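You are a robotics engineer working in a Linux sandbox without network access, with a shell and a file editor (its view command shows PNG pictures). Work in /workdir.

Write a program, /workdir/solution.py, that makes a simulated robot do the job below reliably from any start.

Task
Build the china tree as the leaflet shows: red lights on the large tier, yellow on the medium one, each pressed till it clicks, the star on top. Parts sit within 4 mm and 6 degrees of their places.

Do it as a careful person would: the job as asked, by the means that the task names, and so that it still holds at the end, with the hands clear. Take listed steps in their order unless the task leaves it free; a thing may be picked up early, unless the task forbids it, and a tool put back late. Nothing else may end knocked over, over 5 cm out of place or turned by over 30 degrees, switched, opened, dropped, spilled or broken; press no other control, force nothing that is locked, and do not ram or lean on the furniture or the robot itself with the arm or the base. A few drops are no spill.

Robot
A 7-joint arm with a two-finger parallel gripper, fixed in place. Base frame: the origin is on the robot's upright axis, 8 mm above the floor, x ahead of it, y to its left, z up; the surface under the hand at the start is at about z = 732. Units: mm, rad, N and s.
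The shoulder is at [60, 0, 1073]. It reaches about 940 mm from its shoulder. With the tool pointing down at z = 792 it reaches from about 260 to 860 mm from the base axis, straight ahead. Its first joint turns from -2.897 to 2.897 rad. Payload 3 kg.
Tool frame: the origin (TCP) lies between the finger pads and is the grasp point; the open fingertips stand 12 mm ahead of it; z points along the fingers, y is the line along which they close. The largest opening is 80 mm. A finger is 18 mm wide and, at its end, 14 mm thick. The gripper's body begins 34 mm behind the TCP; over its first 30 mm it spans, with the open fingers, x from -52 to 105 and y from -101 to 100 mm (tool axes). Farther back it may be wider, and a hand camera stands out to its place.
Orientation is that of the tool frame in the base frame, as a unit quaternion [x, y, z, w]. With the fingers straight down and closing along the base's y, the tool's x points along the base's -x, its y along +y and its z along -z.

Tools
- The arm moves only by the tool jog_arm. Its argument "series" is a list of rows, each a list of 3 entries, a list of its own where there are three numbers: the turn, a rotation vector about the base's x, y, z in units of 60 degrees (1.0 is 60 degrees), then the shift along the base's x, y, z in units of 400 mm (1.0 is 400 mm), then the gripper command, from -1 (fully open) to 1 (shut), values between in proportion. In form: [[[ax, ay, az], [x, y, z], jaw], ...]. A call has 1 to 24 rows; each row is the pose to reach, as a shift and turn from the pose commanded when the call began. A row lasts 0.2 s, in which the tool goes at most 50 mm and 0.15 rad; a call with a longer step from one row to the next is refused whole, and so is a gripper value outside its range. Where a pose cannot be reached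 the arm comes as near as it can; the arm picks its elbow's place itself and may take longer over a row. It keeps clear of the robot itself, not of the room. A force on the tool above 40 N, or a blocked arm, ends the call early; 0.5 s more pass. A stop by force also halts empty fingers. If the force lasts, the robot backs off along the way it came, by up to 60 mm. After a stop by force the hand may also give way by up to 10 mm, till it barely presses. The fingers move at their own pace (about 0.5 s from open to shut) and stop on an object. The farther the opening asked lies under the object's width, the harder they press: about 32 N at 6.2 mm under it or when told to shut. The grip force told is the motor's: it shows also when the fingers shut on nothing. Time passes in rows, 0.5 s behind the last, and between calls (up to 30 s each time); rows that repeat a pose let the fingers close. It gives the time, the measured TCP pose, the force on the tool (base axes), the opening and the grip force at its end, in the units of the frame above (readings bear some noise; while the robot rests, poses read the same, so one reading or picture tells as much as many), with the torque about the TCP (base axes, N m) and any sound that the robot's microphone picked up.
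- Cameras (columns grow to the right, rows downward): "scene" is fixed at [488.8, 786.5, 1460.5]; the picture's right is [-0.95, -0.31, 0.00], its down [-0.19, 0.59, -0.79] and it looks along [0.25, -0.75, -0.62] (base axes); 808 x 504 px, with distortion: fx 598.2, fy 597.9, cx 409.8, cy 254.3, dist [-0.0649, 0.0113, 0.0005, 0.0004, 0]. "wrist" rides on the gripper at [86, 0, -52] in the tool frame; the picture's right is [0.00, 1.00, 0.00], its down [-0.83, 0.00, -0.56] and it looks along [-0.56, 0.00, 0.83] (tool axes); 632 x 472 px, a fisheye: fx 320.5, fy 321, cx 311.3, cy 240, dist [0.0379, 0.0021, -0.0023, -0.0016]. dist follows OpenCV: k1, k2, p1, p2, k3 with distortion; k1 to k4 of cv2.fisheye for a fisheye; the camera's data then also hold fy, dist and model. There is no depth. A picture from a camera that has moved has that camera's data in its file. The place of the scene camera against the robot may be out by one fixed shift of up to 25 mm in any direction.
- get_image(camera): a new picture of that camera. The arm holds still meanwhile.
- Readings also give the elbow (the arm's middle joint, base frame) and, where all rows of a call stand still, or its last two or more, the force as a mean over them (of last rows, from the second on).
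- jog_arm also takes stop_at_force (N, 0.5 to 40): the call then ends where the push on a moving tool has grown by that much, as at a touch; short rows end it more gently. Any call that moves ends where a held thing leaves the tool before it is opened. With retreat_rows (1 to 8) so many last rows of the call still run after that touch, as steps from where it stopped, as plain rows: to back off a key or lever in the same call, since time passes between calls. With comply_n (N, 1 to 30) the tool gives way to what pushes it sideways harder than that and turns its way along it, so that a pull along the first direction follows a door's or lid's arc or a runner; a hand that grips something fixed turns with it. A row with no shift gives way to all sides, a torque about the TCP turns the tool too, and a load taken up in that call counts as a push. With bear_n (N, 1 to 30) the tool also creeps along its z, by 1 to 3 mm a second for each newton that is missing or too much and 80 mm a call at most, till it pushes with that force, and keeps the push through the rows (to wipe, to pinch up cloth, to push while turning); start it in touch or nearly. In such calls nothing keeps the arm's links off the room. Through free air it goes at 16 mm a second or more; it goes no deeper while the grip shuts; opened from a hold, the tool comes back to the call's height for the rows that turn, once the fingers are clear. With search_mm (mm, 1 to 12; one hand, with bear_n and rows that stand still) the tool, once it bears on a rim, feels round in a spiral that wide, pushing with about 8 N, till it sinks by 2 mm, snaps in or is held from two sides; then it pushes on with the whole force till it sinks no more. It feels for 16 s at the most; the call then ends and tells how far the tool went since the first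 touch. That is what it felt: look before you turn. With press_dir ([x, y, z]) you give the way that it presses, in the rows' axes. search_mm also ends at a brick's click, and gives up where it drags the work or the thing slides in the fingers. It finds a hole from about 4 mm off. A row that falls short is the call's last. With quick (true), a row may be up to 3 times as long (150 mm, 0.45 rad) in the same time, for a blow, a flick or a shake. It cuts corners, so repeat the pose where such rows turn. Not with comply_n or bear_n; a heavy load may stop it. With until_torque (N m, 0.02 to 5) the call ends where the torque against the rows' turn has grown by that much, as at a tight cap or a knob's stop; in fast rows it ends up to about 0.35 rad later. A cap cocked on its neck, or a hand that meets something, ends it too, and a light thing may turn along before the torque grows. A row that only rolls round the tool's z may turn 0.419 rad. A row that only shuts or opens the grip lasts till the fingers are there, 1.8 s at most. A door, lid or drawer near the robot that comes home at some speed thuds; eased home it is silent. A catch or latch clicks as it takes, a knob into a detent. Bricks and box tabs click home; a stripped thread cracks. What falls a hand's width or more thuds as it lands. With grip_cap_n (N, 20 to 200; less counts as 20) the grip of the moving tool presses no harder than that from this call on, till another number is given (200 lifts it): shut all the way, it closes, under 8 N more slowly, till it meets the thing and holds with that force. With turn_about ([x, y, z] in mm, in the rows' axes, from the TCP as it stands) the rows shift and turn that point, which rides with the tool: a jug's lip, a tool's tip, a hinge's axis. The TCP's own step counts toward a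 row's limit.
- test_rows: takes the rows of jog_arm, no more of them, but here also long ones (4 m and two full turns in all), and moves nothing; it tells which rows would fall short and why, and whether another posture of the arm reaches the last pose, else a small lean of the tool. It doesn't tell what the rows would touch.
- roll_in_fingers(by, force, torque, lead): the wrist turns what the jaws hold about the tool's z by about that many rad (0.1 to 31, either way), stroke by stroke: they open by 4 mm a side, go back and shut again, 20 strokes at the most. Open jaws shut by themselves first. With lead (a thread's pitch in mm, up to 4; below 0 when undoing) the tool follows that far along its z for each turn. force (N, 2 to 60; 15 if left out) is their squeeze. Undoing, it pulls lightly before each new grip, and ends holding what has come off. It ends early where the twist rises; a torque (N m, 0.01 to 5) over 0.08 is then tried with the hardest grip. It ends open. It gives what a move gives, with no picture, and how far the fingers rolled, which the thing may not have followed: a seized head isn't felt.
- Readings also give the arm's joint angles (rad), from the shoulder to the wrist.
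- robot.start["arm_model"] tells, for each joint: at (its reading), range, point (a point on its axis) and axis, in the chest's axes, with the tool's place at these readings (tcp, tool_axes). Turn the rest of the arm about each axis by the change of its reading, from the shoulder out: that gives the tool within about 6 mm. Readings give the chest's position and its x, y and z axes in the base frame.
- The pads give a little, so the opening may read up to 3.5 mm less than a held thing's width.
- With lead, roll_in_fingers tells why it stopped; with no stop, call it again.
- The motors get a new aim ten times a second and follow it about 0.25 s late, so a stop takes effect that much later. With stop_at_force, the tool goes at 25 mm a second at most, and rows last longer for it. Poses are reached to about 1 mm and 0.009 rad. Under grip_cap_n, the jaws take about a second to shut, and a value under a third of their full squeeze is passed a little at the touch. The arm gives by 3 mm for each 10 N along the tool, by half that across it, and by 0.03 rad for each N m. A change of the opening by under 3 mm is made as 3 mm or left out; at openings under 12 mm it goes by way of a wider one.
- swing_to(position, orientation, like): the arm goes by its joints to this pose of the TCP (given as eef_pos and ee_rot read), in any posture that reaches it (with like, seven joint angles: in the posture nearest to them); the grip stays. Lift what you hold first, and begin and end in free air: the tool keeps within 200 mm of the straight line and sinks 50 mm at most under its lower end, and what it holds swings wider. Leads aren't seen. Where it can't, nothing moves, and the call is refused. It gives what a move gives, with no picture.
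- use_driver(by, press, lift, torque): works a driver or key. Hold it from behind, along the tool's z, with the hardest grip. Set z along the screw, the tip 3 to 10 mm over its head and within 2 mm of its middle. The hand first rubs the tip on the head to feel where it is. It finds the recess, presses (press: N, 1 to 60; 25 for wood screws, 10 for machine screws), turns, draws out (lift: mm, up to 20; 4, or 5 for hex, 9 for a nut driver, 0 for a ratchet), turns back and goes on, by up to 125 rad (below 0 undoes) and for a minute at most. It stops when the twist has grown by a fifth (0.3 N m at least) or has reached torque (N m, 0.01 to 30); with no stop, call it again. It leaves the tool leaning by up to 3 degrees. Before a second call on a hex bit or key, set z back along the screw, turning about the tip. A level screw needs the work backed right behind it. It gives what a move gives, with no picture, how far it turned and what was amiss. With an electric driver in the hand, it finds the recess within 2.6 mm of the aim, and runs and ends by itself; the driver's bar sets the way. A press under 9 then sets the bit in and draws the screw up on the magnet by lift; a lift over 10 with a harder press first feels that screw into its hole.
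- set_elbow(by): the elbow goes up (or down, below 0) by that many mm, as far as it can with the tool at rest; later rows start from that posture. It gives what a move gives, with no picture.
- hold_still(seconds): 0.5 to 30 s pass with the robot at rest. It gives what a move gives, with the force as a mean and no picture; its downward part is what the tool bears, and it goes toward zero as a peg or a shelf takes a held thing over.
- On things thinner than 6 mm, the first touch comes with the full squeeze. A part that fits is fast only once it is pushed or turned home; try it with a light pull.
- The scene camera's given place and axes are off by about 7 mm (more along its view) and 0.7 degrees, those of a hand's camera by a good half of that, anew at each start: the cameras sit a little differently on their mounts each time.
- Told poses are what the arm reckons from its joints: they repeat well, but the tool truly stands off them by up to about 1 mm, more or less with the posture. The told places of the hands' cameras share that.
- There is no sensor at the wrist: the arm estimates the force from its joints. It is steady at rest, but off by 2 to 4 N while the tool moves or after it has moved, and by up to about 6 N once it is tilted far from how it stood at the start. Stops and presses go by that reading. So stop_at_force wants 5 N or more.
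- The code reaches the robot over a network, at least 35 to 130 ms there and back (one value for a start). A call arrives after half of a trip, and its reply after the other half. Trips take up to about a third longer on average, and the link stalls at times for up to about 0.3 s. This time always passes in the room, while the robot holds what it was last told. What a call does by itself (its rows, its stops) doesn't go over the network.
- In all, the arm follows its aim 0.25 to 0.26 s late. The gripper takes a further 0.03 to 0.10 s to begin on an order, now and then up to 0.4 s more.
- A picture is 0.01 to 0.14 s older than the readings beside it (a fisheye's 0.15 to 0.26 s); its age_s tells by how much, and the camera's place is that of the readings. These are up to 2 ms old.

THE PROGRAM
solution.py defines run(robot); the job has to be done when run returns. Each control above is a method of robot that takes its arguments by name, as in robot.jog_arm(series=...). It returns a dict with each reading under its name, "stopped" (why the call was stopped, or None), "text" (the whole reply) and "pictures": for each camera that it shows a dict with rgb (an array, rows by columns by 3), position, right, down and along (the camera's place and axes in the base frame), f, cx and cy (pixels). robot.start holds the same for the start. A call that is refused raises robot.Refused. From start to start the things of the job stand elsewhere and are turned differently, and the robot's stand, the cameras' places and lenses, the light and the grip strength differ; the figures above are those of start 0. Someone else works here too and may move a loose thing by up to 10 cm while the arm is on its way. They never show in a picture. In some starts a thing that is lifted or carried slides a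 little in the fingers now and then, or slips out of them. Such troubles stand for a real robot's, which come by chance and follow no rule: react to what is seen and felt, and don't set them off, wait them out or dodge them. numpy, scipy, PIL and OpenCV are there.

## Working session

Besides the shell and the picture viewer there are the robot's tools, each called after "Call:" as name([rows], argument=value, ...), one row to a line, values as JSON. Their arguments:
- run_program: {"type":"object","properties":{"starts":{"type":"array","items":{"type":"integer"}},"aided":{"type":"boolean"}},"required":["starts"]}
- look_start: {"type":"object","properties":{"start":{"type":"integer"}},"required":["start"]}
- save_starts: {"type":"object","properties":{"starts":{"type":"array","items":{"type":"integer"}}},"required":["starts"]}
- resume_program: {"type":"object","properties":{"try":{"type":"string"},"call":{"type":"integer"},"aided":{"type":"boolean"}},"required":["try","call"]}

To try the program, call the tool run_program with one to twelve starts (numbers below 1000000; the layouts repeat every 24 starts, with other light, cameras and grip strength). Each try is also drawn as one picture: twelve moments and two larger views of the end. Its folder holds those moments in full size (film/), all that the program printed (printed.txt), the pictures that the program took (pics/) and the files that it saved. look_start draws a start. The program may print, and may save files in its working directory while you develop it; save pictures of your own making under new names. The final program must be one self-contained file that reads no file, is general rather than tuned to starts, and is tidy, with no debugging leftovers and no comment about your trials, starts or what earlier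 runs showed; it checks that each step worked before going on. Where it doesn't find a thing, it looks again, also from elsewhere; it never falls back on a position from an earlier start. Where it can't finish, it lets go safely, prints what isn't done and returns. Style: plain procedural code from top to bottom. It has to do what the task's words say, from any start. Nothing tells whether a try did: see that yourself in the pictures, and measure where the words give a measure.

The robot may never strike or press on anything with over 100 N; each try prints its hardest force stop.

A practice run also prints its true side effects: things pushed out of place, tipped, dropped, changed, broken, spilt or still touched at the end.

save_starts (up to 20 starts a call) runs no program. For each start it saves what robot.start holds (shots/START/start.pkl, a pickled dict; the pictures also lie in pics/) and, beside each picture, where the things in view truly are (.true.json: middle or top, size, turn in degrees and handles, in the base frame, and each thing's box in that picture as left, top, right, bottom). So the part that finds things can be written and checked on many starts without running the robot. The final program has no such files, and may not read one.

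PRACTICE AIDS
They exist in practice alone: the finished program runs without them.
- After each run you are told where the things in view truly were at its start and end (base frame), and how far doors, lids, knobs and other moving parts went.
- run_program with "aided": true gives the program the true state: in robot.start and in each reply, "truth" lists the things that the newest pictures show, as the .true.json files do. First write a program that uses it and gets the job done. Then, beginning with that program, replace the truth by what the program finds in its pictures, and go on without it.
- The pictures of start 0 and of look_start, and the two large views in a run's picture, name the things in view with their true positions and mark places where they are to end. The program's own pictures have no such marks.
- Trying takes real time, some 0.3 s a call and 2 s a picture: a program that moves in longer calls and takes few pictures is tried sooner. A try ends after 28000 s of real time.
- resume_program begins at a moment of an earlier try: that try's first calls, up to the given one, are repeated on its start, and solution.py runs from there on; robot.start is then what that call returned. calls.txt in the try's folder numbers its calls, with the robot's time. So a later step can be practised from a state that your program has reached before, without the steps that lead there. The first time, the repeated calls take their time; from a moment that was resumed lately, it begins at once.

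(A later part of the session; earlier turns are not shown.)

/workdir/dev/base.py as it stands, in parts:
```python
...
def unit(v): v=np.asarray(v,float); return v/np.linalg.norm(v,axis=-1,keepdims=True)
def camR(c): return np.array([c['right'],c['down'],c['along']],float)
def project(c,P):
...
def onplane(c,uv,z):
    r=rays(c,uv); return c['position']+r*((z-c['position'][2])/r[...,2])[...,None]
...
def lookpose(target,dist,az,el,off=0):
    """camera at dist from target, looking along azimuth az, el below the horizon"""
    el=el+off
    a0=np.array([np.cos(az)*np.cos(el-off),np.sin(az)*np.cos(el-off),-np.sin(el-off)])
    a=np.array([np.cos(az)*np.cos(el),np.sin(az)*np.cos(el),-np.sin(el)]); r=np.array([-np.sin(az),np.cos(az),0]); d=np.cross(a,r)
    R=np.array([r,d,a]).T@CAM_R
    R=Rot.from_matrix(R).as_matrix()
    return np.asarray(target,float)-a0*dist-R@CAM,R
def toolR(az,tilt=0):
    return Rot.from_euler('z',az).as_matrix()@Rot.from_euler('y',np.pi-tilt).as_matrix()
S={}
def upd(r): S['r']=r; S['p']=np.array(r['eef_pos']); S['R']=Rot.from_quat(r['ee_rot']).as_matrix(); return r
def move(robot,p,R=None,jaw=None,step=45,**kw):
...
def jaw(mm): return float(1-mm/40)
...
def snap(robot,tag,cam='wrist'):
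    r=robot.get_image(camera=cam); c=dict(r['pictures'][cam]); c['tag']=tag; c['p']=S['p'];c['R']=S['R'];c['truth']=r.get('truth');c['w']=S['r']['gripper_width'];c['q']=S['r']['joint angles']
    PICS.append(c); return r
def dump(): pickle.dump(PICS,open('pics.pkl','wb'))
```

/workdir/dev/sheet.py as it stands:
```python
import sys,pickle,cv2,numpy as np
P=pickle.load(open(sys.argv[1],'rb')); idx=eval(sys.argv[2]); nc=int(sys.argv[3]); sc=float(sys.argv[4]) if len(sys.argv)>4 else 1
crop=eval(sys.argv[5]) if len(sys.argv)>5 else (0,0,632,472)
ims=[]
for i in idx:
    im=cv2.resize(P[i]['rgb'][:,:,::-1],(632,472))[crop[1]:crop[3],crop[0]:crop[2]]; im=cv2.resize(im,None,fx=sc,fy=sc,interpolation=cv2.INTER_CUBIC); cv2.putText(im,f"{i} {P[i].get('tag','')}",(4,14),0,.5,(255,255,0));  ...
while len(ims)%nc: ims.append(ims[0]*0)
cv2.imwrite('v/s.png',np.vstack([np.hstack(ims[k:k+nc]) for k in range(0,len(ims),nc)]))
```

View /workdir/v/s1.png

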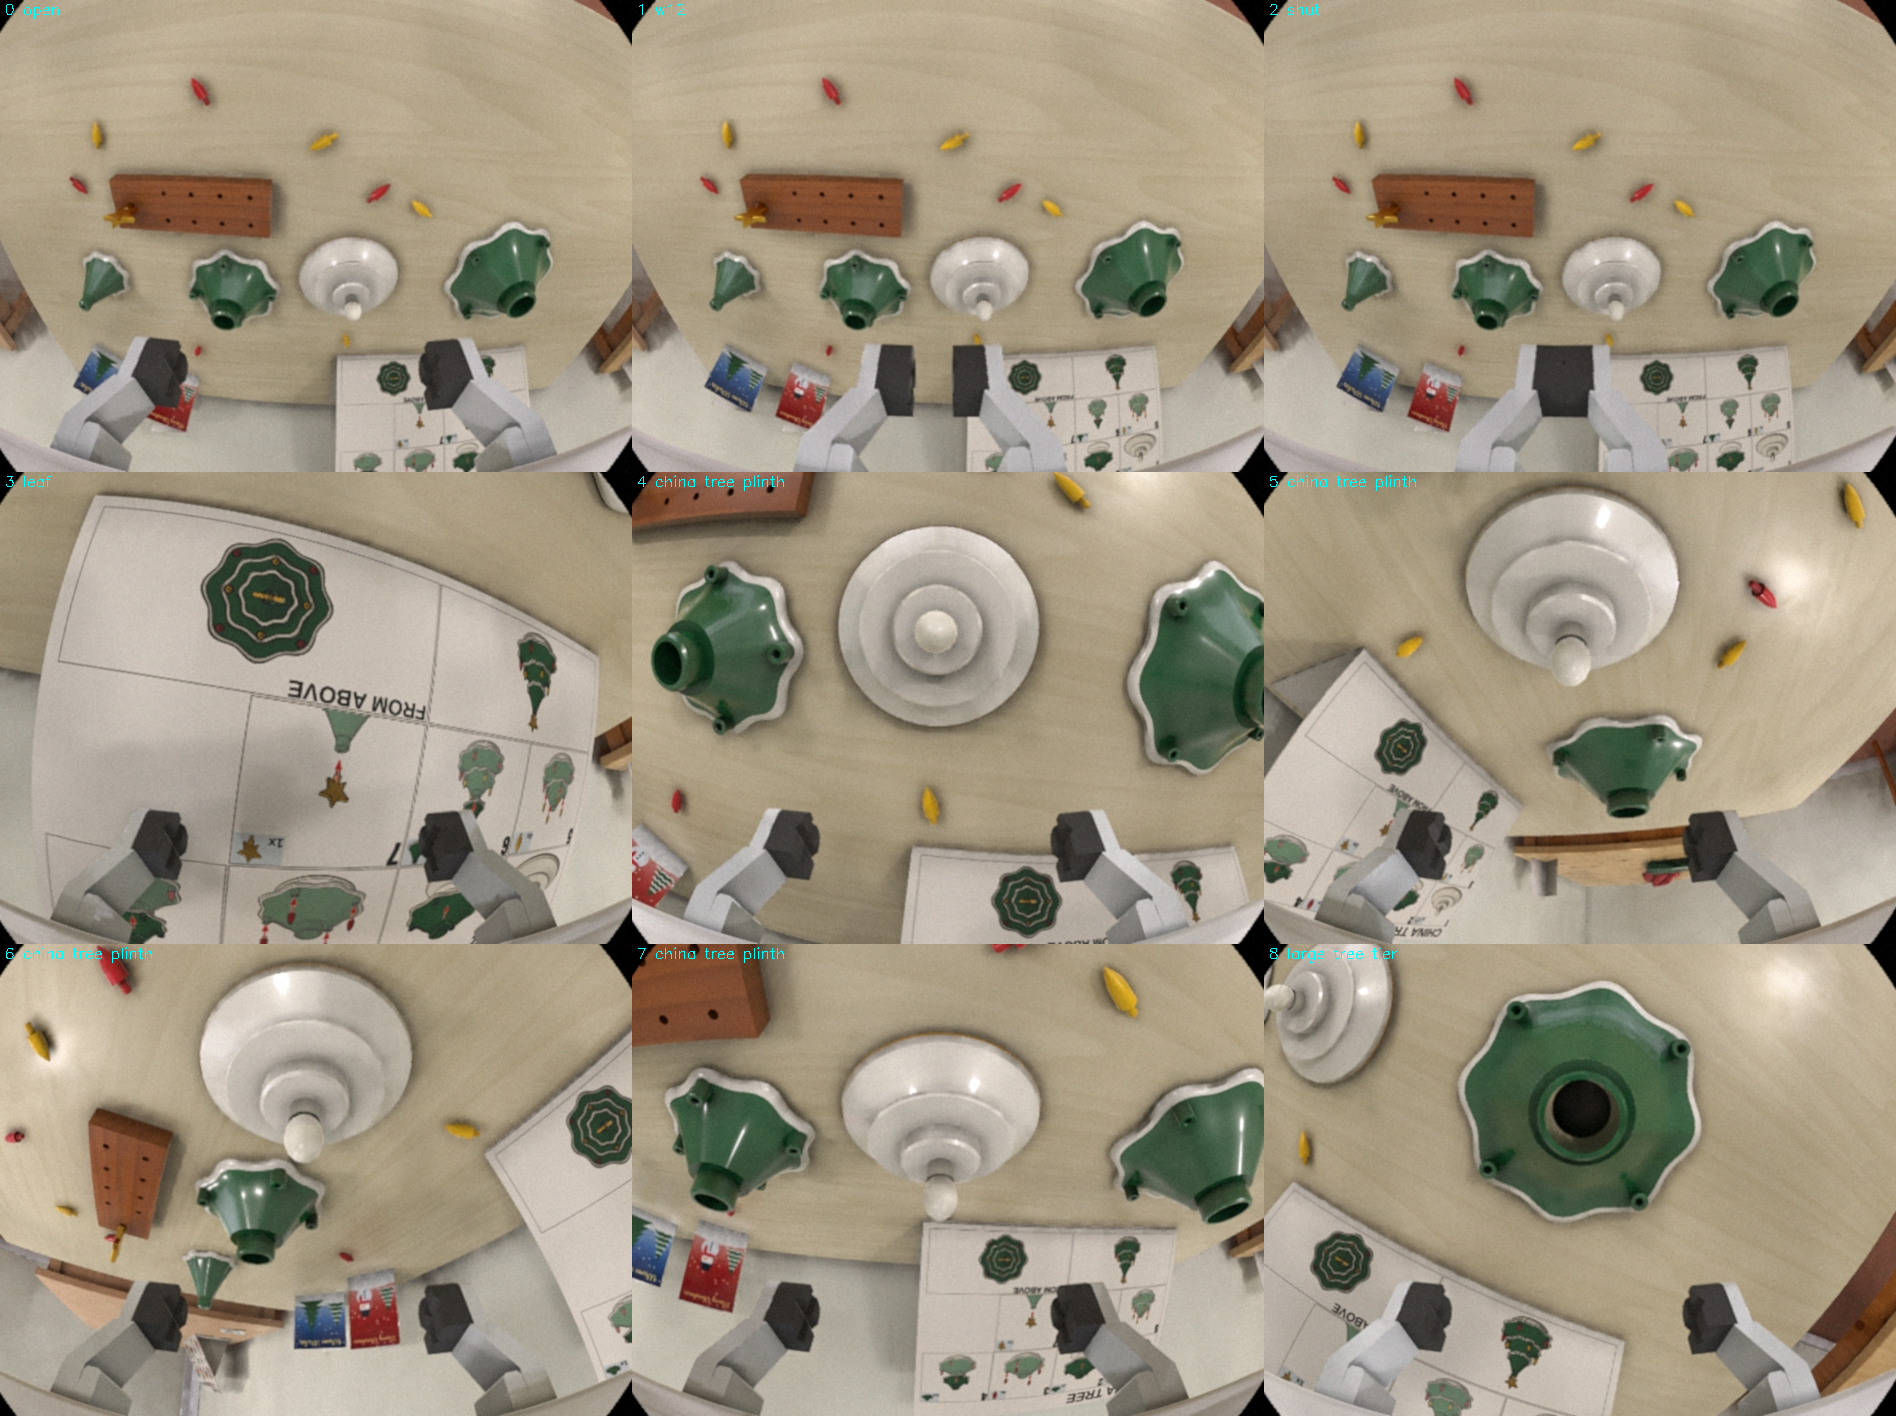

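View /workdir/v/s.png

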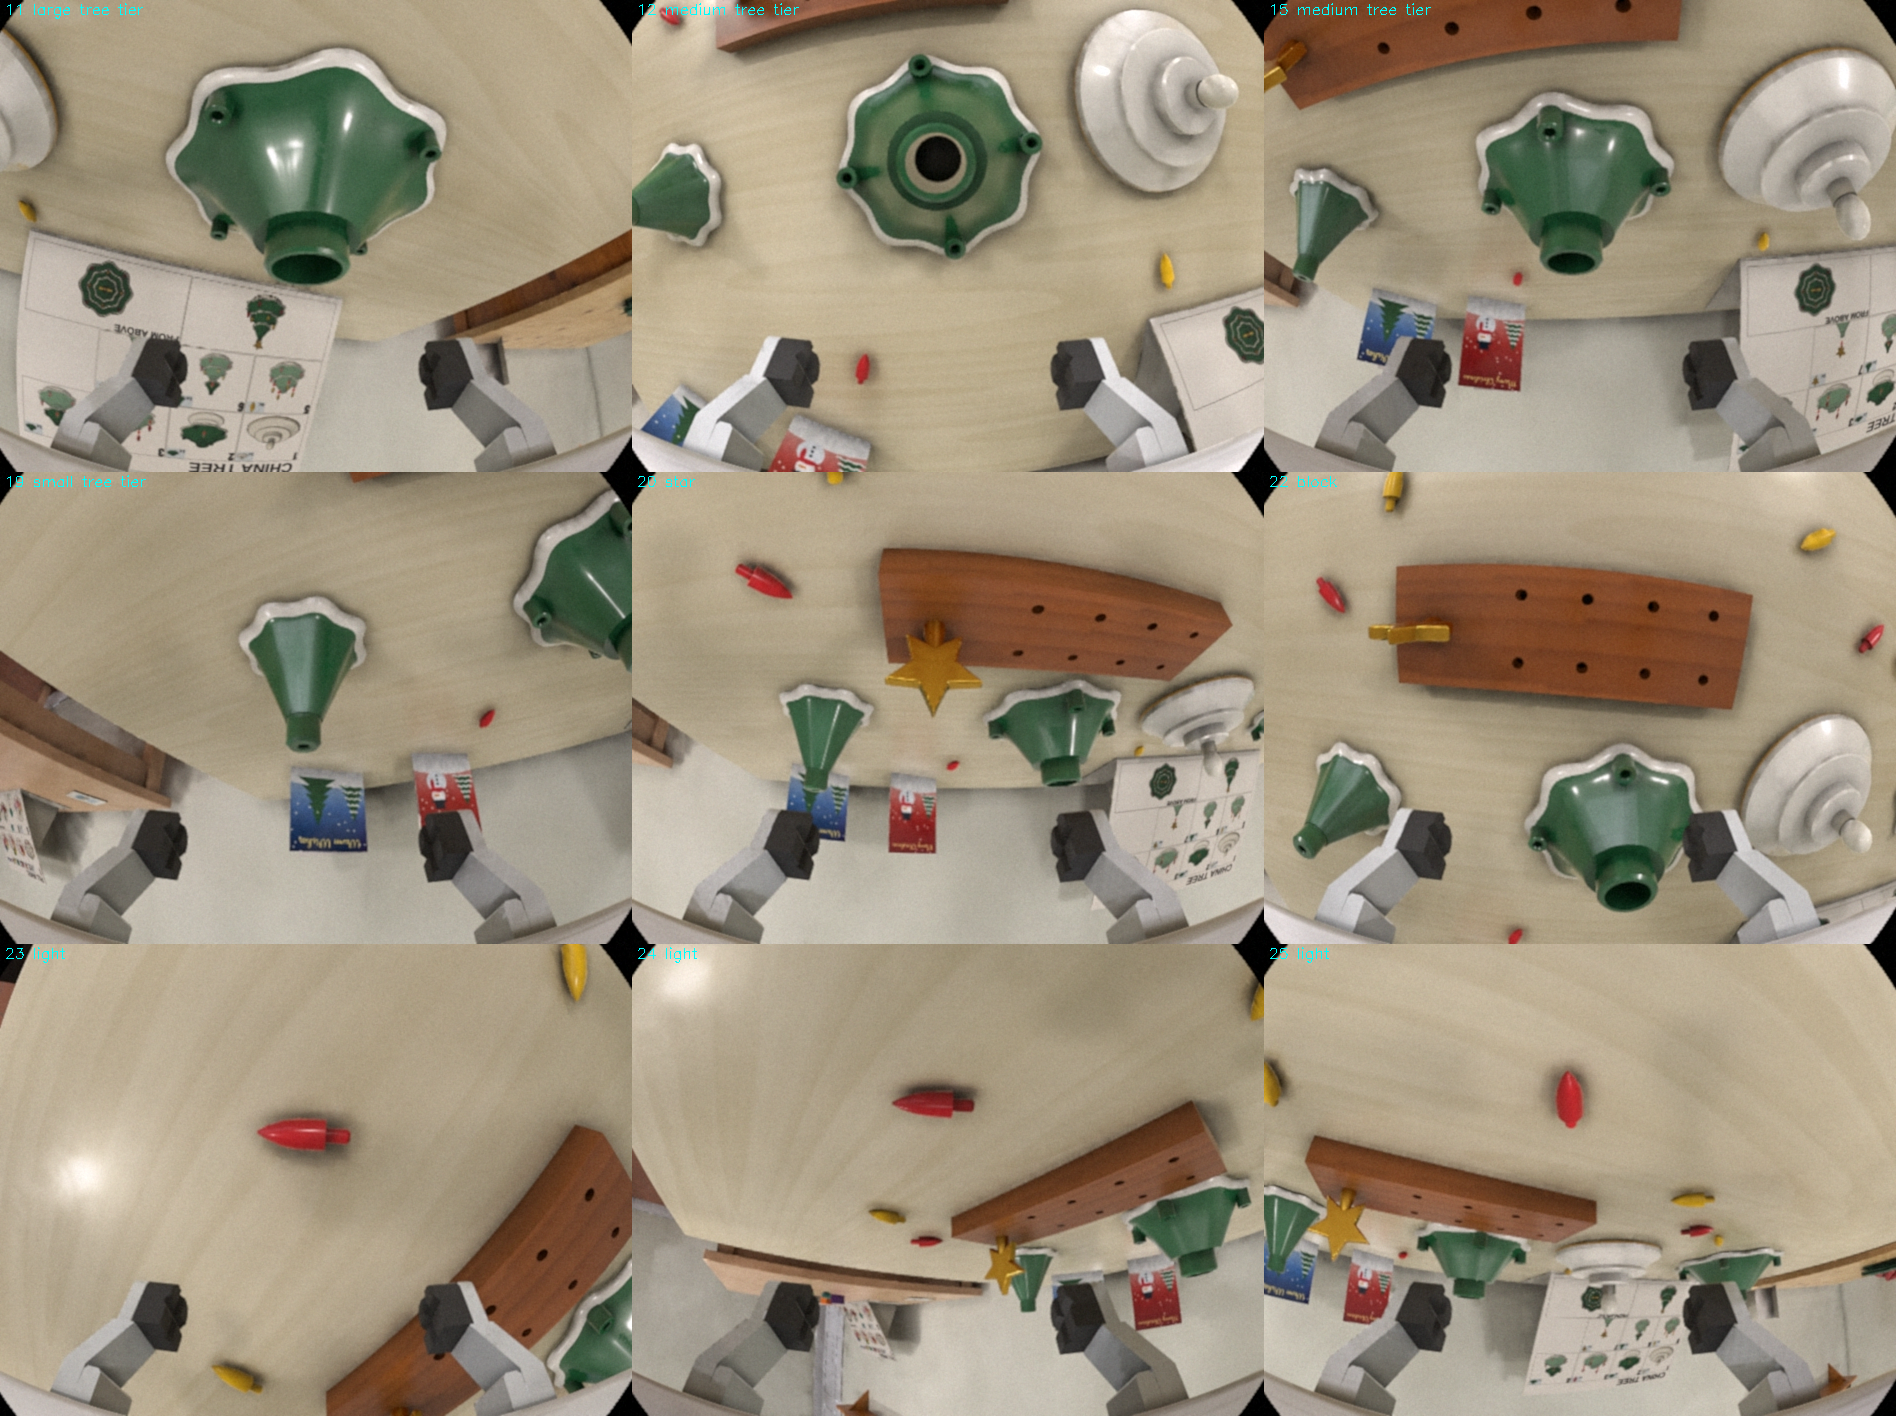

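```bash
cd /workdir; python3 -c "
exec(open('dev/base.py').read())
P=pickle.load(open('runs/004_start0/pics.pkl','rb'))
avg=np.mean([P[i]['rgb'] for i in [0]+list(range(3,26))],0)
def g(im): return (255*np.clip(im/140.,0,1)**.7).astype(np.uint8)[:,:,::-1]
z=lambda im,s:cv2.resize(im,None,fx=s,fy=s,interpolation=cv2.INTER_CUBIC)
a=np.hstack([z(g(avg[325:425,110:210]),6),z(g(avg[325:425,400:500]),6),z(g(P[1]['rgb'][330:430,252:352]),6)])
b=np.hstack([z(g(P[2]['rgb'][330:430,252:352]),6),z(P[3]['rgb'][55:205,192:342,::-1],4),z(P[23]['rgb'][130:250,245:365,::-1],5)])
cv2.imwrite('v/s.png',np.vstack([a,b]))
"
```

```text
(no output)
```

View /workdir/v/s.png

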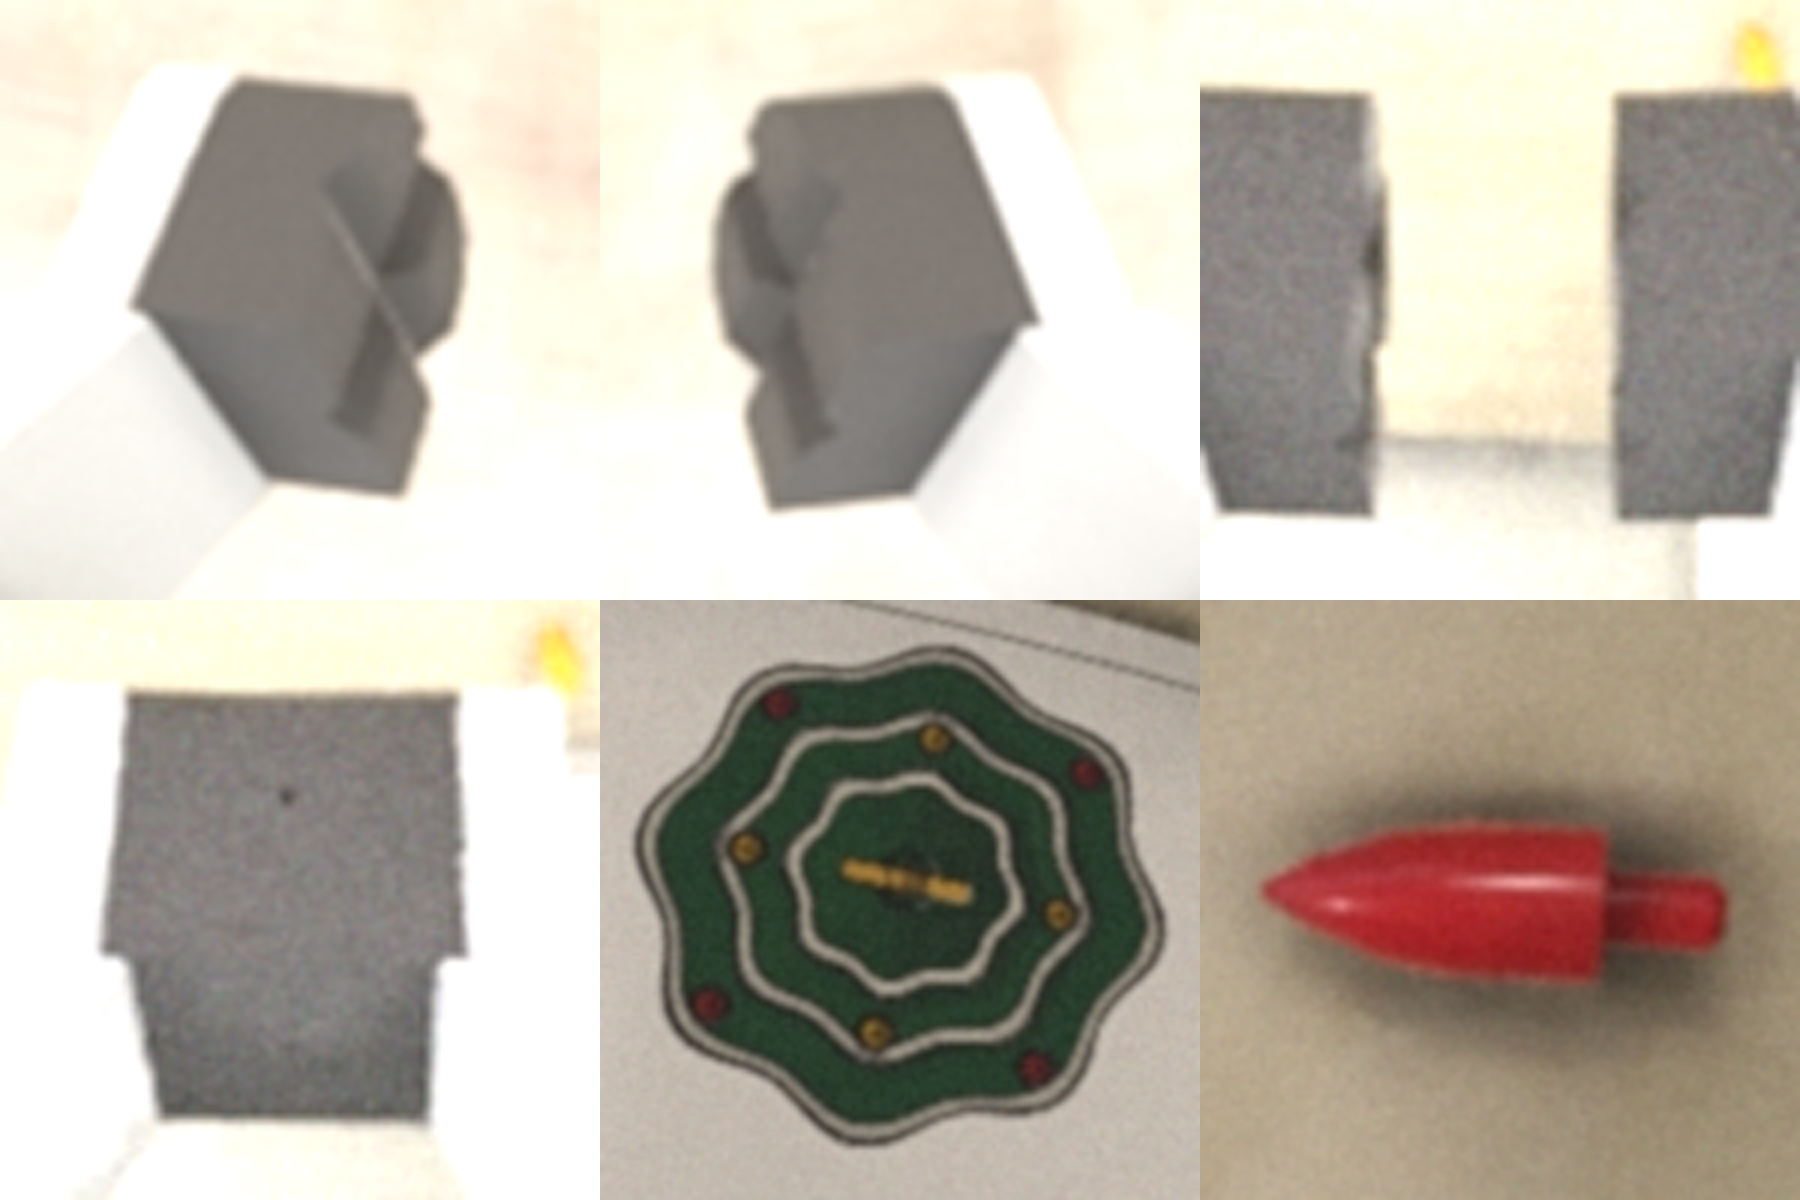

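```bash
cd /workdir; cat > dev/ba0.py <<'E'
exec(open('dev/base.py').read())
from scipy.optimize import least_squares
from scipy import ndimage as ndi
P=pickle.load(open('runs/004_start0/pics.pkl','rb'))[:26]
def corr(c,h):
    c=dict(c); M=camR(c); U,_,V=np.linalg.svd(M); M=U@V
    c['position']=c['position']+h[:3]@M; M=Rot.from_rotvec(h[3:]/100).as_matrix().T@M
    c['right'],c['down'],c['along']=M; return c
if __name__=='__main__':
  uv=np.array([[1521,595],[1587,599],[1653,607],[1713,616],[1517,662],[1581,667],[1644,673],[1702,680]])-[1264,472]
  H=onplane(P[22],uv,752); h=np.zeros(6)
  for it in range(3):
    obs=[]
    for i,c0 in enumerate(P):
        c=corr(c0,h); red=c['rgb'][:,:,0].astype(np.float32)
        for k in range(8):
            d=c['position']-H[k]
            if np.linalg.norm(d)>400 or unit(d)[2]<.4: continue
            g=np.mgrid[-10:10.1:.25,-10:10.1:.25].transpose(1,2,0); X=H[k]+np.dstack([g,g[...,0]*0]); u=project(c,X)
            if u.min()<3 or u[...,0].max()>628 or u[...,1].max()>330: continue
            v=cv2.remap(red,u.astype(np.float32),None,cv2.INTER_LINEAR); bg=np.median(v); w=np.clip((bg*.8-v)/(bg*.35),0,1)
            l,n=ndi.label(w>0); 
            if n==0: continue
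            w=w*(l==l.flat[v.argmin()])
            a=w.sum()/16
            if not 15<a<60: continue
            obs.append((i,k,project(c,(X*w[...,None]).sum((0,1))/w.sum()),a))
    def f(x): 
        C={i:corr(P[i],x[:6]) for i in set(o[0] for o in obs)}
        return np.concatenate([project(C[i],x[6:].reshape(8,3)[k])-u for i,k,u,a in obs])
    s=least_squares(f,np.r_[h,H.ravel()],loss='soft_l1',f_scale=.5); h=s.x[:6];H=s.x[6:].reshape(8,3)
    print(len(obs),h,np.sqrt(np.mean(s.fun**2)))
  print(H,np.linalg.norm(np.diff(H,axis=0),axis=1),np.linalg.norm(H[:4]-H[4:],axis=1),2*np.sqrt(np.median([o[3] for o in obs])/np.pi))
  r=s.fun.reshape(-1,2)
  for i in sorted(set(o[0] for o in obs)):
    m=np.array([o[0]==i for o in obs]); print(i,m.sum(),r[m].mean(0),r[m].std(0))
  np.save('dev/h0.npy',h)
  a=np.radians(-95);print((H[:,:2]-[549,-159])@np.array([[np.cos(a),-np.sin(a)],[np.sin(a),np.cos(a)]]))
  print(np.mean([c['R'].T@(c['position']-c['p']) for c in P],0),np.mean([camR(c)@c['R'] for c in P],0)*1000)
E
python3 dev/ba0.py
```

```text
54 [ 2.35 -2.29  3.    0.18 -0.15  0.4 ] 0.6586578601378468
53 [ 2.32 -2.42  2.95  0.15 -0.13  0.4 ] 0.6611802659716329
53 [ 2.32 -2.42  2.95  0.15 -0.13  0.4 ] 0.6612082337691024
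[[ 526.   -187.8   751.08]
 [ 529.37 -149.92  751.75]
 [ 532.42 -111.96  751.89]
 [ 535.5   -74.    751.96]
 [ 565.71 -191.04  751.43]
 [ 568.81 -153.09  751.63]
 [ 572.42 -115.28  752.03]
 [ 575.5   -77.35  752.06]] [ 38.03  38.08  38.09 120.87  38.07  37.99  38.06] [39.84 39.57 40.14 40.14] 6.3474383
0 1 [-0.42  0.09] [0. 0.]
1 1 [0.23 0.63] [0. 0.]
2 1 [0.15 0.62] [0. 0.]
4 4 [0.9  0.52] [0.19 0.12]
6 4 [0.32 0.17] [0.28 0.06]
7 2 [-1.03 -0.69] [0.11 0.08]
13 4 [-0.07 -0.04] [0.14 0.13]
14 8 [-0.42 -0.56] [0.13 0.3 ]
15 2 [-0.09  1.42] [0.03 0.1 ]
17 6 [ 0.34 -0.86] [0.12 0.36]
20 8 [-0.19  0.38] [0.35 0.38]
21 3 [0.43 2.27] [0.33 0.17]
22 8 [ 0.04 -0.24] [0.14 0.33]
23 1 [-0.54 -0.16] [0. 0.]
[[ 30.69 -20.4 ]
 [ -7.33 -20.35]
 [-45.41 -20.62]
 [-83.5  -20.85]
 [ 30.46  19.44]
 [ -7.61  19.22]
 [-45.59  19.52]
 [-83.65  19.29]]
[ 85.67   0.81 -52.62] [[  -0.29 1000.      1.24]
 [-827.44    0.46 -561.59]
 [-561.59   -1.17  827.43]]
```

```bash
cd /workdir; cat > dev/geo0.py <<'E'
__name__='x'
exec(open('dev/ba0.py').read())
h=np.load('dev/h0.npy')
print(np.std([c['R'].T@(c['position']-c['p']) for c in P],0))
def section(i,ctr,R,H,s=5,z0=732):
    c=corr(P[i],h); d=unit((np.array(ctr)-c['position'][:2])); t=np.array([d[1],-d[0]])
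    zz,rr=np.mgrid[H:-10:-1/s,-R:R:1/s]
    X=np.dstack([ctr[0]+rr*t[0],ctr[1]+rr*t[1],z0+zz])
    im=cv2.remap(c['rgb'][:,:,::-1].copy(),project(c,X).astype(np.float32),None,cv2.INTER_CUBIC)
    im=(255*(im/255.)**.75).astype(np.uint8)
    for r in range(-(R//10)*10,R,10):
        for z in range(0,H,10):
            cv2.circle(im,(int((r+R)*s),int((H-z)*s)),2 if r%50==0 and z%50==0 else 1,(255,0,255),-1)
    return im
a=np.hstack([section(11,(680,318),110,100),section(15,(701,-122),80,100)])
b=np.hstack([section(7,(677,57),80,100),section(19,(680,-352),60,100),section(20,(542,-241),50,100)])
cv2.imwrite('v/s.png',np.vstack([a,b]))
E
python3 dev/geo0.py
```

```text
[0.27 0.27 0.36]
```

View /workdir/v/s.png

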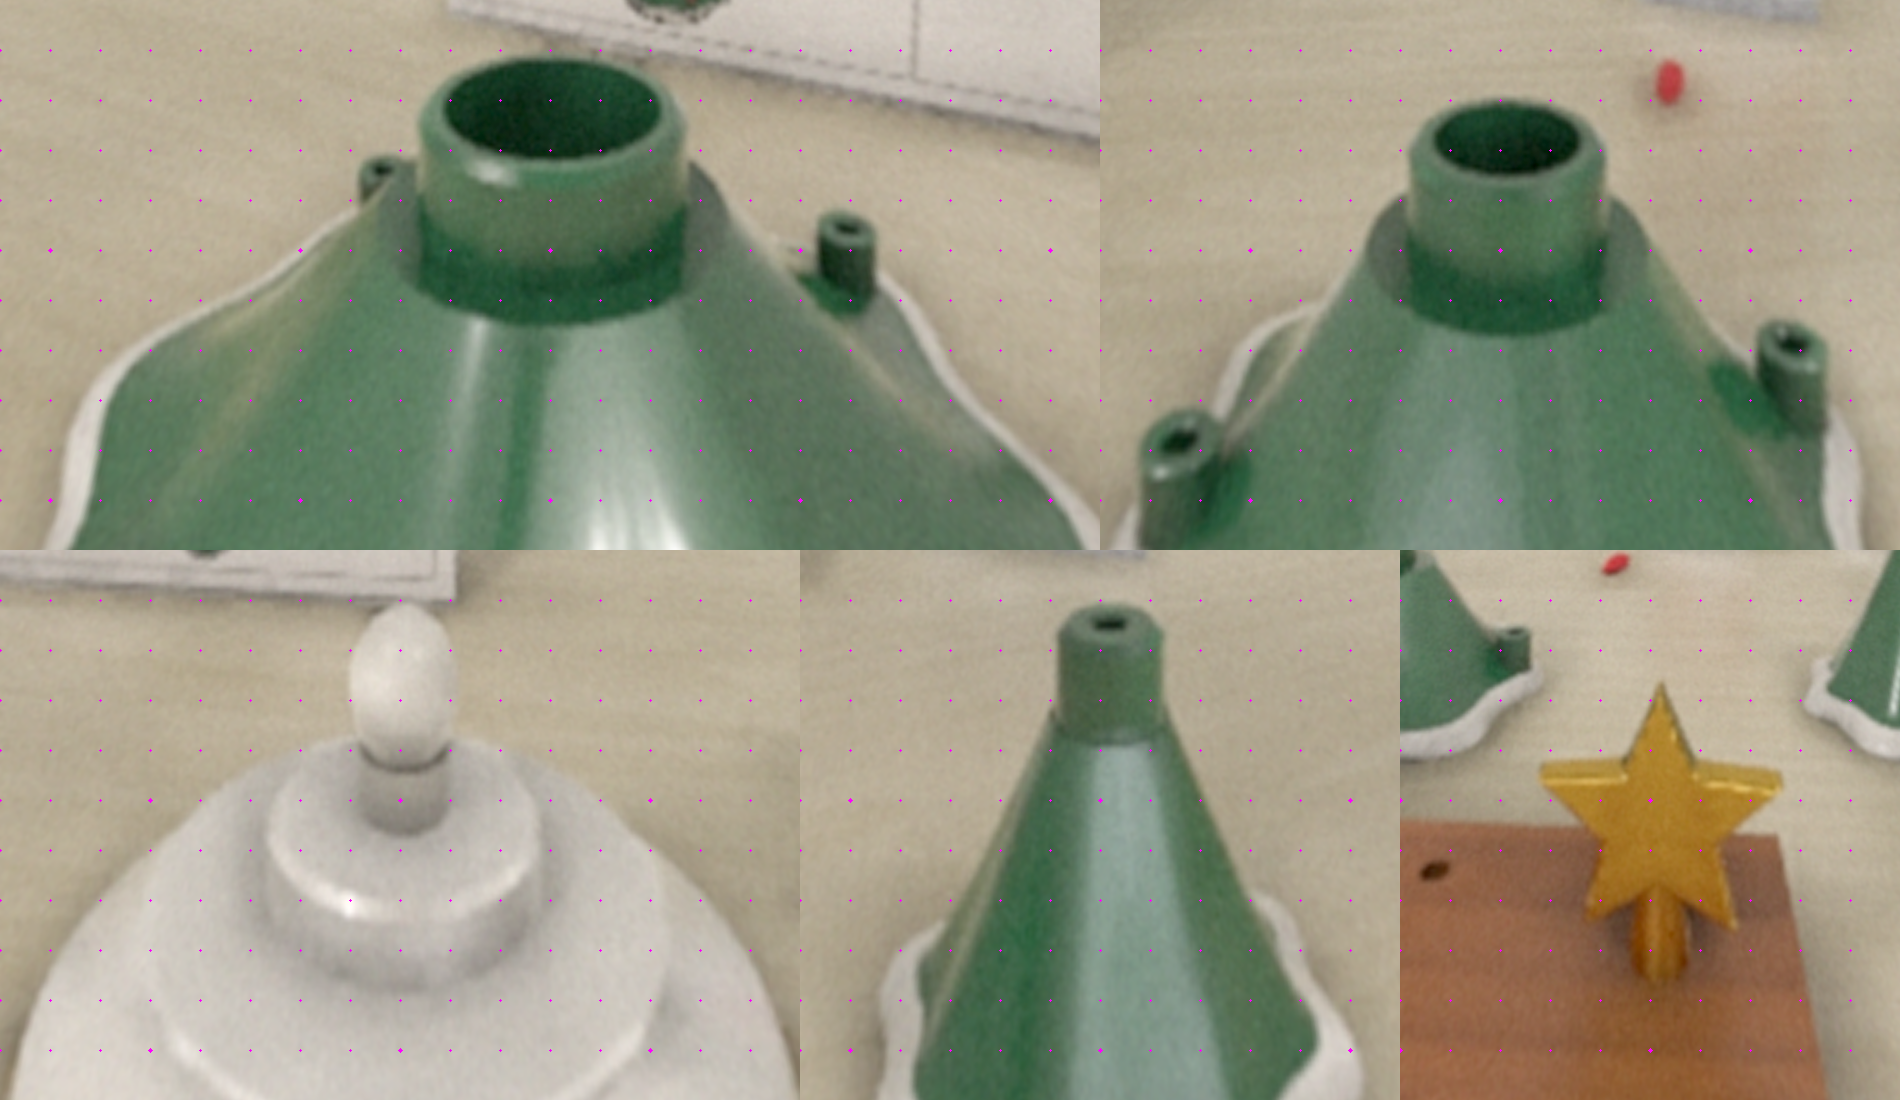

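```bash
cd /workdir; cat >> dev/base.py <<'E'
rad=np.radians
def show(tag,r=None):
    r=S['r'] if r is None else r
    extra=[l for l in r['text'].split('\n') if l.split(':')[0] not in('clock','eef_pos','ee_rot','wrist_force','ft_torque','gripper_width','gripper_force','joint angles','elbow','chest position','chest axes','mean force',"joints allow a turn about the tool's z of")]
    print(tag,r['clock'],r['eef_pos'],'F',r['wrist_force'],'w',r['gripper_width'],r['gripper_force'],extra)
def tr(r,name):
    print('   ',[(t['name'][:6],t['centre'],t['yaw'],t['tilt'],t['foot_top_z']) for t in r['truth'] if any(n in t['name'] for n in name.split())])
E
cat dev/base.py > solution.py; cat >> solution.py <<'E'
def run(robot):
    upd(robot.start); S['jaw']=-1
    move(robot,[450,0,1000],toolR(0)); show('a')
    for k in range(3): upd(robot.hold_still(seconds=.5)); show('hold')
    for k in range(6): upd(robot.jog_arm(series=[[[0,0,0],[.2/400,.2/400,0],-1]])); show('fine')
    for k in range(4): upd(robot.jog_arm(series=[[[0,0,0],[-.2/400,-.2/400,0],-1]])); show('fine-')
    r=robot.test_rows(series=[[[0,0,0],[.5,0,0],-1],[[0,0,0],[1.5,0,0],-1]]); print({k:v for k,v in r.items() if k!='truth'})
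    r=robot.test_rows(series=[[[0,0,0],[.5,0,0],-1]]); print({k:v for k,v in r.items() if k!='truth'})
    upd(robot.swing_to(position=[420,150,850],orientation=[0,1,0,0],like=[.4,0,0,2.5,0,.6,.4])); show('swing'); print(S['r']['joint angles'])
    move(robot,[420,150,760],jaw=jaw(25))
    move(robot,[420,150,735],step=1.5,stop_at_force=6); show('touch')
    upd(robot.hold_still(seconds=.5)); show('hold')
    for k in range(4): upd(robot.jog_arm(series=[[[0,0,0],[0,0,1/400],jaw(25)]])); show('up')
    move(robot,[420,150,900],jaw=-1)
    move(robot,[680,318,900],toolR(rad(25)))
    move(robot,[680,318,802]);move(robot,[680,318,802]); show('at')
    move(robot,S['p'],jaw=1); show('grip')
    move(robot,[680,318,910],step=20); show('lift'); tr(snap(robot,'held'),'large')
    move(robot,[677,57,910],toolR(rad(25+38)),step=25);move(robot,[677,57,910],toolR(rad(25+38))); show('over'); tr(snap(robot,'over','scene'),'large')
    move(robot,[677,57,855],step=5,stop_at_force=8); show('down')
    move(robot,[677,57,800],step=2.5,stop_at_force=10); show('down'); tr(snap(robot,'down','scene'),'large plinth')
    move(robot,S['p'],jaw=-1); show('open'); tr(snap(robot,'open'),'large plinth')
    move(robot,S['p'],jaw=1); show('grip')
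    move(robot,S['p'],toolR(rad(25+38-90))); show('turned')
    move(robot,S['p'],jaw=-1); show('open'); 
    move(robot,S['p']+[0,0,100]); tr(snap(robot,'turned','scene'),'large plinth')
    for az in(-60,0,60):
        p,R=lookpose([660,57,790],220,rad(az),rad(55),rad(-12)); move(robot,p,R); snap(robot,'look'); time.sleep(1); upd(robot.hold_still(seconds=.5)); show('look'); snap(robot,'look')
    dump()
E
```

```text
(no output)
```

Call:
run_program(starts=[0], aided=true)

```text
start 0: the program ran to its end; ended at 64 s after 56 calls; force stops 1, the hardest at 40 N; side effects: none; picture: runs/005_start0/film.png
truly, at the start (base frame, mm): china tree plinth middle [677.0, 57.0, 776.0], turned -90.0 degrees; large tree tier middle [680.0, 318.0, 771.0], turned 12.0 degrees; medium tree tier middle [701.0, -122.0, 769.0], turned -89.0 degrees; small tree tier middle [680.0, -352.0, 774.0], turned -41.0 degrees; tree star middle [542.0, -241.0, 773.0], turned -95.0 degrees; red tree light middle [512.0, -334.0, 738.0], turned 40.0 degrees; red tree light middle [868.0, -222.0, 738.0], turned 155.0 degrees; red tree light middle [406.0, -123.0, 738.0], turned -153.0 degrees; red tree light middle [537.0, 87.0, 738.0], turned 133.0 degrees; yellow tree light middle [824.0, 62.0, 738.0], turned -166.0 degrees; yellow tree light middle [472.0, 16.0, 738.0], turned -60.0 degrees; yellow tree light middle [558.0, 146.0, 738.0], turned -128.0 degrees; yellow tree light middle [443.0, -277.0, 738.0], turned 172.0 degrees; drilled teak block middle [549.0, -159.0, 742.0], turned -95.0 degrees
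truly, at the end (base frame, mm): china tree plinth middle [677.0, 57.0, 776.0], turned -90.0 degrees; large tree tier middle [677.0, 57.0, 805.0], turned 29.0 degrees; medium tree tier middle [701.0, -122.0, 769.0], turned -89.0 degrees; tree star middle [542.0, -241.0, 773.0], turned -95.0 degrees; red tree light middle [512.0, -334.0, 738.0], turned 40.0 degrees; red tree light middle [868.0, -222.0, 738.0], turned 155.0 degrees; red tree light middle [406.0, -123.0, 738.0], turned -153.0 degrees; red tree light middle [537.0, 87.0, 738.0], turned 133.0 degrees; yellow tree light middle [824.0, 62.0, 738.0], turned -166.0 degrees; yellow tree light middle [472.0, 16.0, 738.0], turned -60.0 degrees; yellow tree light middle [558.0, 146.0, 738.0], turned -128.0 degrees; yellow tree light middle [443.0, -277.0, 738.0], turned 172.0 degrees; drilled teak block middle [549.0, -159.0, 742.0], turned -95.0 degrees; china tree leaflet middle [977.0, 254.0, 865.0], turned -93.0 degrees
ar along as the tool got"]
hold 21.9 [420.2, 149.4, 744.8] F [-0.5, 0.2, 1.0] w 25.0 0.0 []
up 22.7 [420.3, 149.6, 745.8] F [-1.6, 0.6, 0.0] w 25.0 0.0 []
up 23.5 [420.1, 149.5, 746.8] F [-1.3, 0.8, 0.3] w 25.0 0.0 []
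up 24.3 [420.2, 149.3, 747.8] F [-1.6, 0.6, 0.0] w 25.0 0.0 []
up 25.0 [420.1, 149.4, 748.7] F [-1.7, 0.5, 0.0] w 25.0 0.1 []
at 30.3 [679.6, 317.7, 801.4] F [-1.1, 0.1, 0.1] w 79.7 0.0 []
grip 32.0 [679.8, 317.8, 803.3] F [-1.3, 0.0, 3.3] w 53.1 32.0 []
lift 33.8 [679.2, 317.7, 908.0] F [0.3, -0.4, -2.6] w 53.1 32.3 []
    [('large ', [679.0, 319.0, 876.0], 12.0, 0, [837.0, 915.0])]
over 37.4 [678.0, 57.5, 909.7] F [-0.6, 1.2, -3.0] w 53.1 32.8 []
    [('large ', [678.0, 58.0, 878.0], 50.0, 0, [838.0, 918.0])]
down 40.2 [676.9, 56.4, 855.6] F [-1.1, 0.8, -3.3] w 53.1 32.6 []
stopped stopped in row 11: the force on the tool changed by as much as was asked; the commanded pose now lies on the row's line, as far along as the tool got
down 43.0 [677.2, 56.7, 837.1] F [-0.1, -0.9, -1.5] w 53.1 32.0 ["stopped in row 11: the force on the tool changed by as much as was asked; the commanded pose now lies on the row's line, as far along as the tool got"]
    [('china ', [677.0, 57.0, 776.0], -90.0, 0, [732.0, 820.0]), ('large ', [677.0, 57.0, 805.0], 50.0, 0, [766.0, 844.0])]
open 44.3 [676.7, 57.6, 837.4] F [-0.2, -0.3, 0.5] w 80.0 0.1 []
    [('china ', [677.0, 57.0, 776.0], -90.0, 0, [732.0, 820.0]), ('large ', [677.0, 57.0, 805.0], 50.0, 0, [766.0, 844.0])]
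grip 45.9 [676.3, 57.2, 837.1] F [-2.2, -0.3, 0.1] w 53.1 32.1 []
stopped stopped in row 5: the force on the tool passed its limit at 40 N (the readings are from after the stop); the commanded pose is now the measured one
turned 47.3 [677.3, 56.9, 836.8] F [-1.6, -0.5, 0.6] w 52.8 30.8 ['stops so far: 1, the hardest at 40 N', 'stopped in row 5: the force on the tool passed its limit at 40 N (the readings are from after the stop); the commanded pose is now the measured one']
open 48.3 [676.3, 56.7, 837.1] F [-1.3, -0.3, 1.0] w 80.0 0.0 ['stops so far: 1, the hardest at 40 N']
    [('china ', [677.0, 57.0, 776.0], -90.0, 0, [732.0, 820.0]), ('large ', [677.0, 57.0, 805.0], 29.0, 0, [766.0, 844.0])]
look 54.9 [645.2, 83.8, 938.0] F [-0.4, 0.8, 1.4] w 80.0 0.1 ['stops so far: 1, the hardest at 40 N']
look 59.3 [629.3, 57.4, 938.6] F [0.1, 1.0, 0.9] w 80.0 0.1 ['stops so far: 1, the hardest at 40 N']
look 63.7 [644.4, 30.6, 938.7] F [0.1, 0.4, 0.9] w 80.0 0.0 ['stops so far: 1, the hardest at 40 N']
```

```bash
cd /workdir; cat runs/005_start0/printed.txt
```

```text
a 2.7 [449.2, 0.7, 1000.3] F [-1.8, 0.5, -0.2] w 80.0 0.1 []
hold 3.8 [449.3, 0.2, 1000.3] F [-1.7, 0.6, -0.4] w 80.0 0.1 []
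hold 4.9 [449.3, 0.2, 1000.3] F [-1.8, 0.7, -0.3] w 80.0 0.1 []
hold 5.9 [449.3, 0.2, 1000.3] F [-1.7, 0.6, -0.4] w 80.0 0.0 []
fine 6.7 [450.2, 0.8, 1000.1] F [-1.2, 0.6, 0.3] w 80.0 0.1 []
fine 7.5 [450.3, 0.7, 1000.2] F [-1.2, 0.5, 0.2] w 80.0 0.0 []
fine 8.3 [450.3, 0.7, 1000.2] F [-1.2, 0.5, 0.1] w 80.0 0.1 []
fine 9.0 [450.3, 0.8, 1000.2] F [-1.2, 0.3, 0.3] w 80.0 0.1 []
fine 9.8 [451.2, 0.9, 1000.0] F [-1.5, 0.2, 0.5] w 80.0 0.0 []
fine 10.6 [451.1, 0.9, 1000.1] F [-1.7, 0.2, 0.5] w 80.0 0.1 []
fine- 11.3 [451.1, 0.9, 1000.1] F [-1.8, 0.2, 0.5] w 80.0 0.1 []
fine- 12.1 [451.1, 0.9, 1000.1] F [-1.7, 0.3, 0.5] w 80.0 0.0 []
fine- 12.9 [450.2, 0.7, 1000.4] F [-1.3, 0.1, 0.5] w 80.0 0.1 []
fine- 13.7 [450.2, 0.7, 1000.3] F [-1.4, -0.1, 0.4] w 80.0 0.0 []
{'stopped': None, 'text': 'would fall short: row 2 (row 2: the arm is stretched; short by 196.0 mm and 0.0 rad; no clear posture reaches the last pose from here)', 'would fall short': 'row 2 (row 2: the arm is stretched; short by 196.0 mm and 0.0 rad; no clear posture reaches the last pose from here)', 'pictures': {}}
{'stopped': None, 'text': 'every row is in reach', 'every row is in reach': '', 'pictures': {}}
swing 16.1 [419.7, 150.6, 849.5] F [-1.3, 1.1, 0.7] w 80.0 0.0 []
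[0.346, 0.023, 0.049, 2.759, -0.016, 0.361, 0.414]
stopped stopped in row 13: the force on the tool changed by as much as was asked; the commanded pose now lies on the row's line, as far along as the tool got
touch 20.9 [420.1, 149.4, 744.7] F [-0.5, 0.1, 1.0] w 25.0 0.0 ["stopped in row 13: the force on the tool changed by as much as was asked; the commanded pose now lies on the row's line, as far along as the tool got"]
hold 21.9 [420.2, 149.4, 744.8] F [-0.5, 0.2, 1.0] w 25.0 0.0 []
up 22.7 [420.3, 149.6, 745.8] F [-1.6, 0.6, 0.0] w 25.0 0.0 []
up 23.5 [420.1, 149.5, 746.8] F [-1.3, 0.8, 0.3] w 25.0 0.0 []
up 24.3 [420.2, 149.3, 747.8] F [-1.6, 0.6, 0.0] w 25.0 0.0 []
up 25.0 [420.1, 149.4, 748.7] F [-1.7, 0.5, 0.0] w 25.0 0.1 []
at 30.3 [679.6, 317.7, 801.4] F [-1.1, 0.1, 0.1] w 79.7 0.0 []
grip 32.0 [679.8, 317.8, 803.3] F [-1.3, 0.0, 3.3] w 53.1 32.0 []
lift 33.8 [679.2, 317.7, 908.0] F [0.3, -0.4, -2.6] w 53.1 32.3 []
    [('large ', [679.0, 319.0, 876.0], 12.0, 0, [837.0, 915.0])]
over 37.4 [678.0, 57.5, 909.7] F [-0.6, 1.2, -3.0] w 53.1 32.8 []
    [('large ', [678.0, 58.0, 878.0], 50.0, 0, [838.0, 918.0])]
down 40.2 [676.9, 56.4, 855.6] F [-1.1, 0.8, -3.3] w 53.1 32.6 []
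stopped stopped in row 11: the force on the tool changed by as much as was asked; the commanded pose now lies on the row's line, as far along as the tool got
down 43.0 [677.2, 56.7, 837.1] F [-0.1, -0.9, -1.5] w 53.1 32.0 ["stopped in row 11: the force on the tool changed by as much as was asked; the commanded pose now lies on the row's line, as far along as the tool got"]
    [('china ', [677.0, 57.0, 776.0], -90.0, 0, [732.0, 820.0]), ('large ', [677.0, 57.0, 805.0], 50.0, 0, [766.0, 844.0])]
open 44.3 [676.7, 57.6, 837.4] F [-0.2, -0.3, 0.5] w 80.0 0.1 []
    [('china ', [677.0, 57.0, 776.0], -90.0, 0, [732.0, 820.0]), ('large ', [677.0, 57.0, 805.0], 50.0, 0, [766.0, 844.0])]
grip 45.9 [676.3, 57.2, 837.1] F [-2.2, -0.3, 0.1] w 53.1 32.1 []
stopped stopped in row 5: the force on the tool passed its limit at 40 N (the readings are from after the stop); the commanded pose is now the measured one
turned 47.3 [677.3, 56.9, 836.8] F [-1.6, -0.5, 0.6] w 52.8 30.8 ['stops so far: 1, the hardest at 40 N', 'stopped in row 5: the force on the tool passed its limit at 40 N (the readings are from after the stop); the commanded pose is now the measured one']
open 48.3 [676.3, 56.7, 837.1] F [-1.3, -0.3, 1.0] w 80.0 0.0 ['stops so far: 1, the hardest at 40 N']
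    [('china ', [677.0, 57.0, 776.0], -90.0, 0, [732.0, 820.0]), ('large ', [677.0, 57.0, 805.0], 29.0, 0, [766.0, 844.0])]
look 54.9 [645.2, 83.8, 938.0] F [-0.4, 0.8, 1.4] w 80.0 0.1 ['stops so far: 1, the hardest at 40 N']
look 59.3 [629.3, 57.4, 938.6] F [0.1, 1.0, 0.9] w 80.0 0.1 ['stops so far: 1, the hardest at 40 N']
look 63.7 [644.4, 30.6, 938.7] F [0.1, 0.4, 0.9] w 80.0 0.0 ['stops so far: 1, the hardest at 40 N']
```

```bash
cd /workdir; python3 dev/sheet.py runs/005_start0/pics.pkl "[0,1,2,3,5,7]" 3; python3 -c "
exec(open('dev/base.py').read())
P=pickle.load(open('runs/005_start0/pics.pkl','rb'))
for i in (5,7,9):
    a,b=[cv2.cvtColor(P[k]['rgb'],cv2.COLOR_RGB2GRAY)[40:300,180:440].astype(np.float32) for k in (i,i+1)]
    _,W=cv2.findTransformECC(a,b,np.eye(2,3,dtype=np.float32),cv2.MOTION_TRANSLATION)
    print(W[:,2],project(P[i+1],[660,57,790])-project(P[i],[660,57,790]),P[i]['age_s'])
"
```

```text
[-0.31 -1.14] [-0.15  0.12] 0.25
[0.09 0.33] [0.1  0.47] 0.242
[ 0.2  -0.17] [0.16 0.44] 0.225
```

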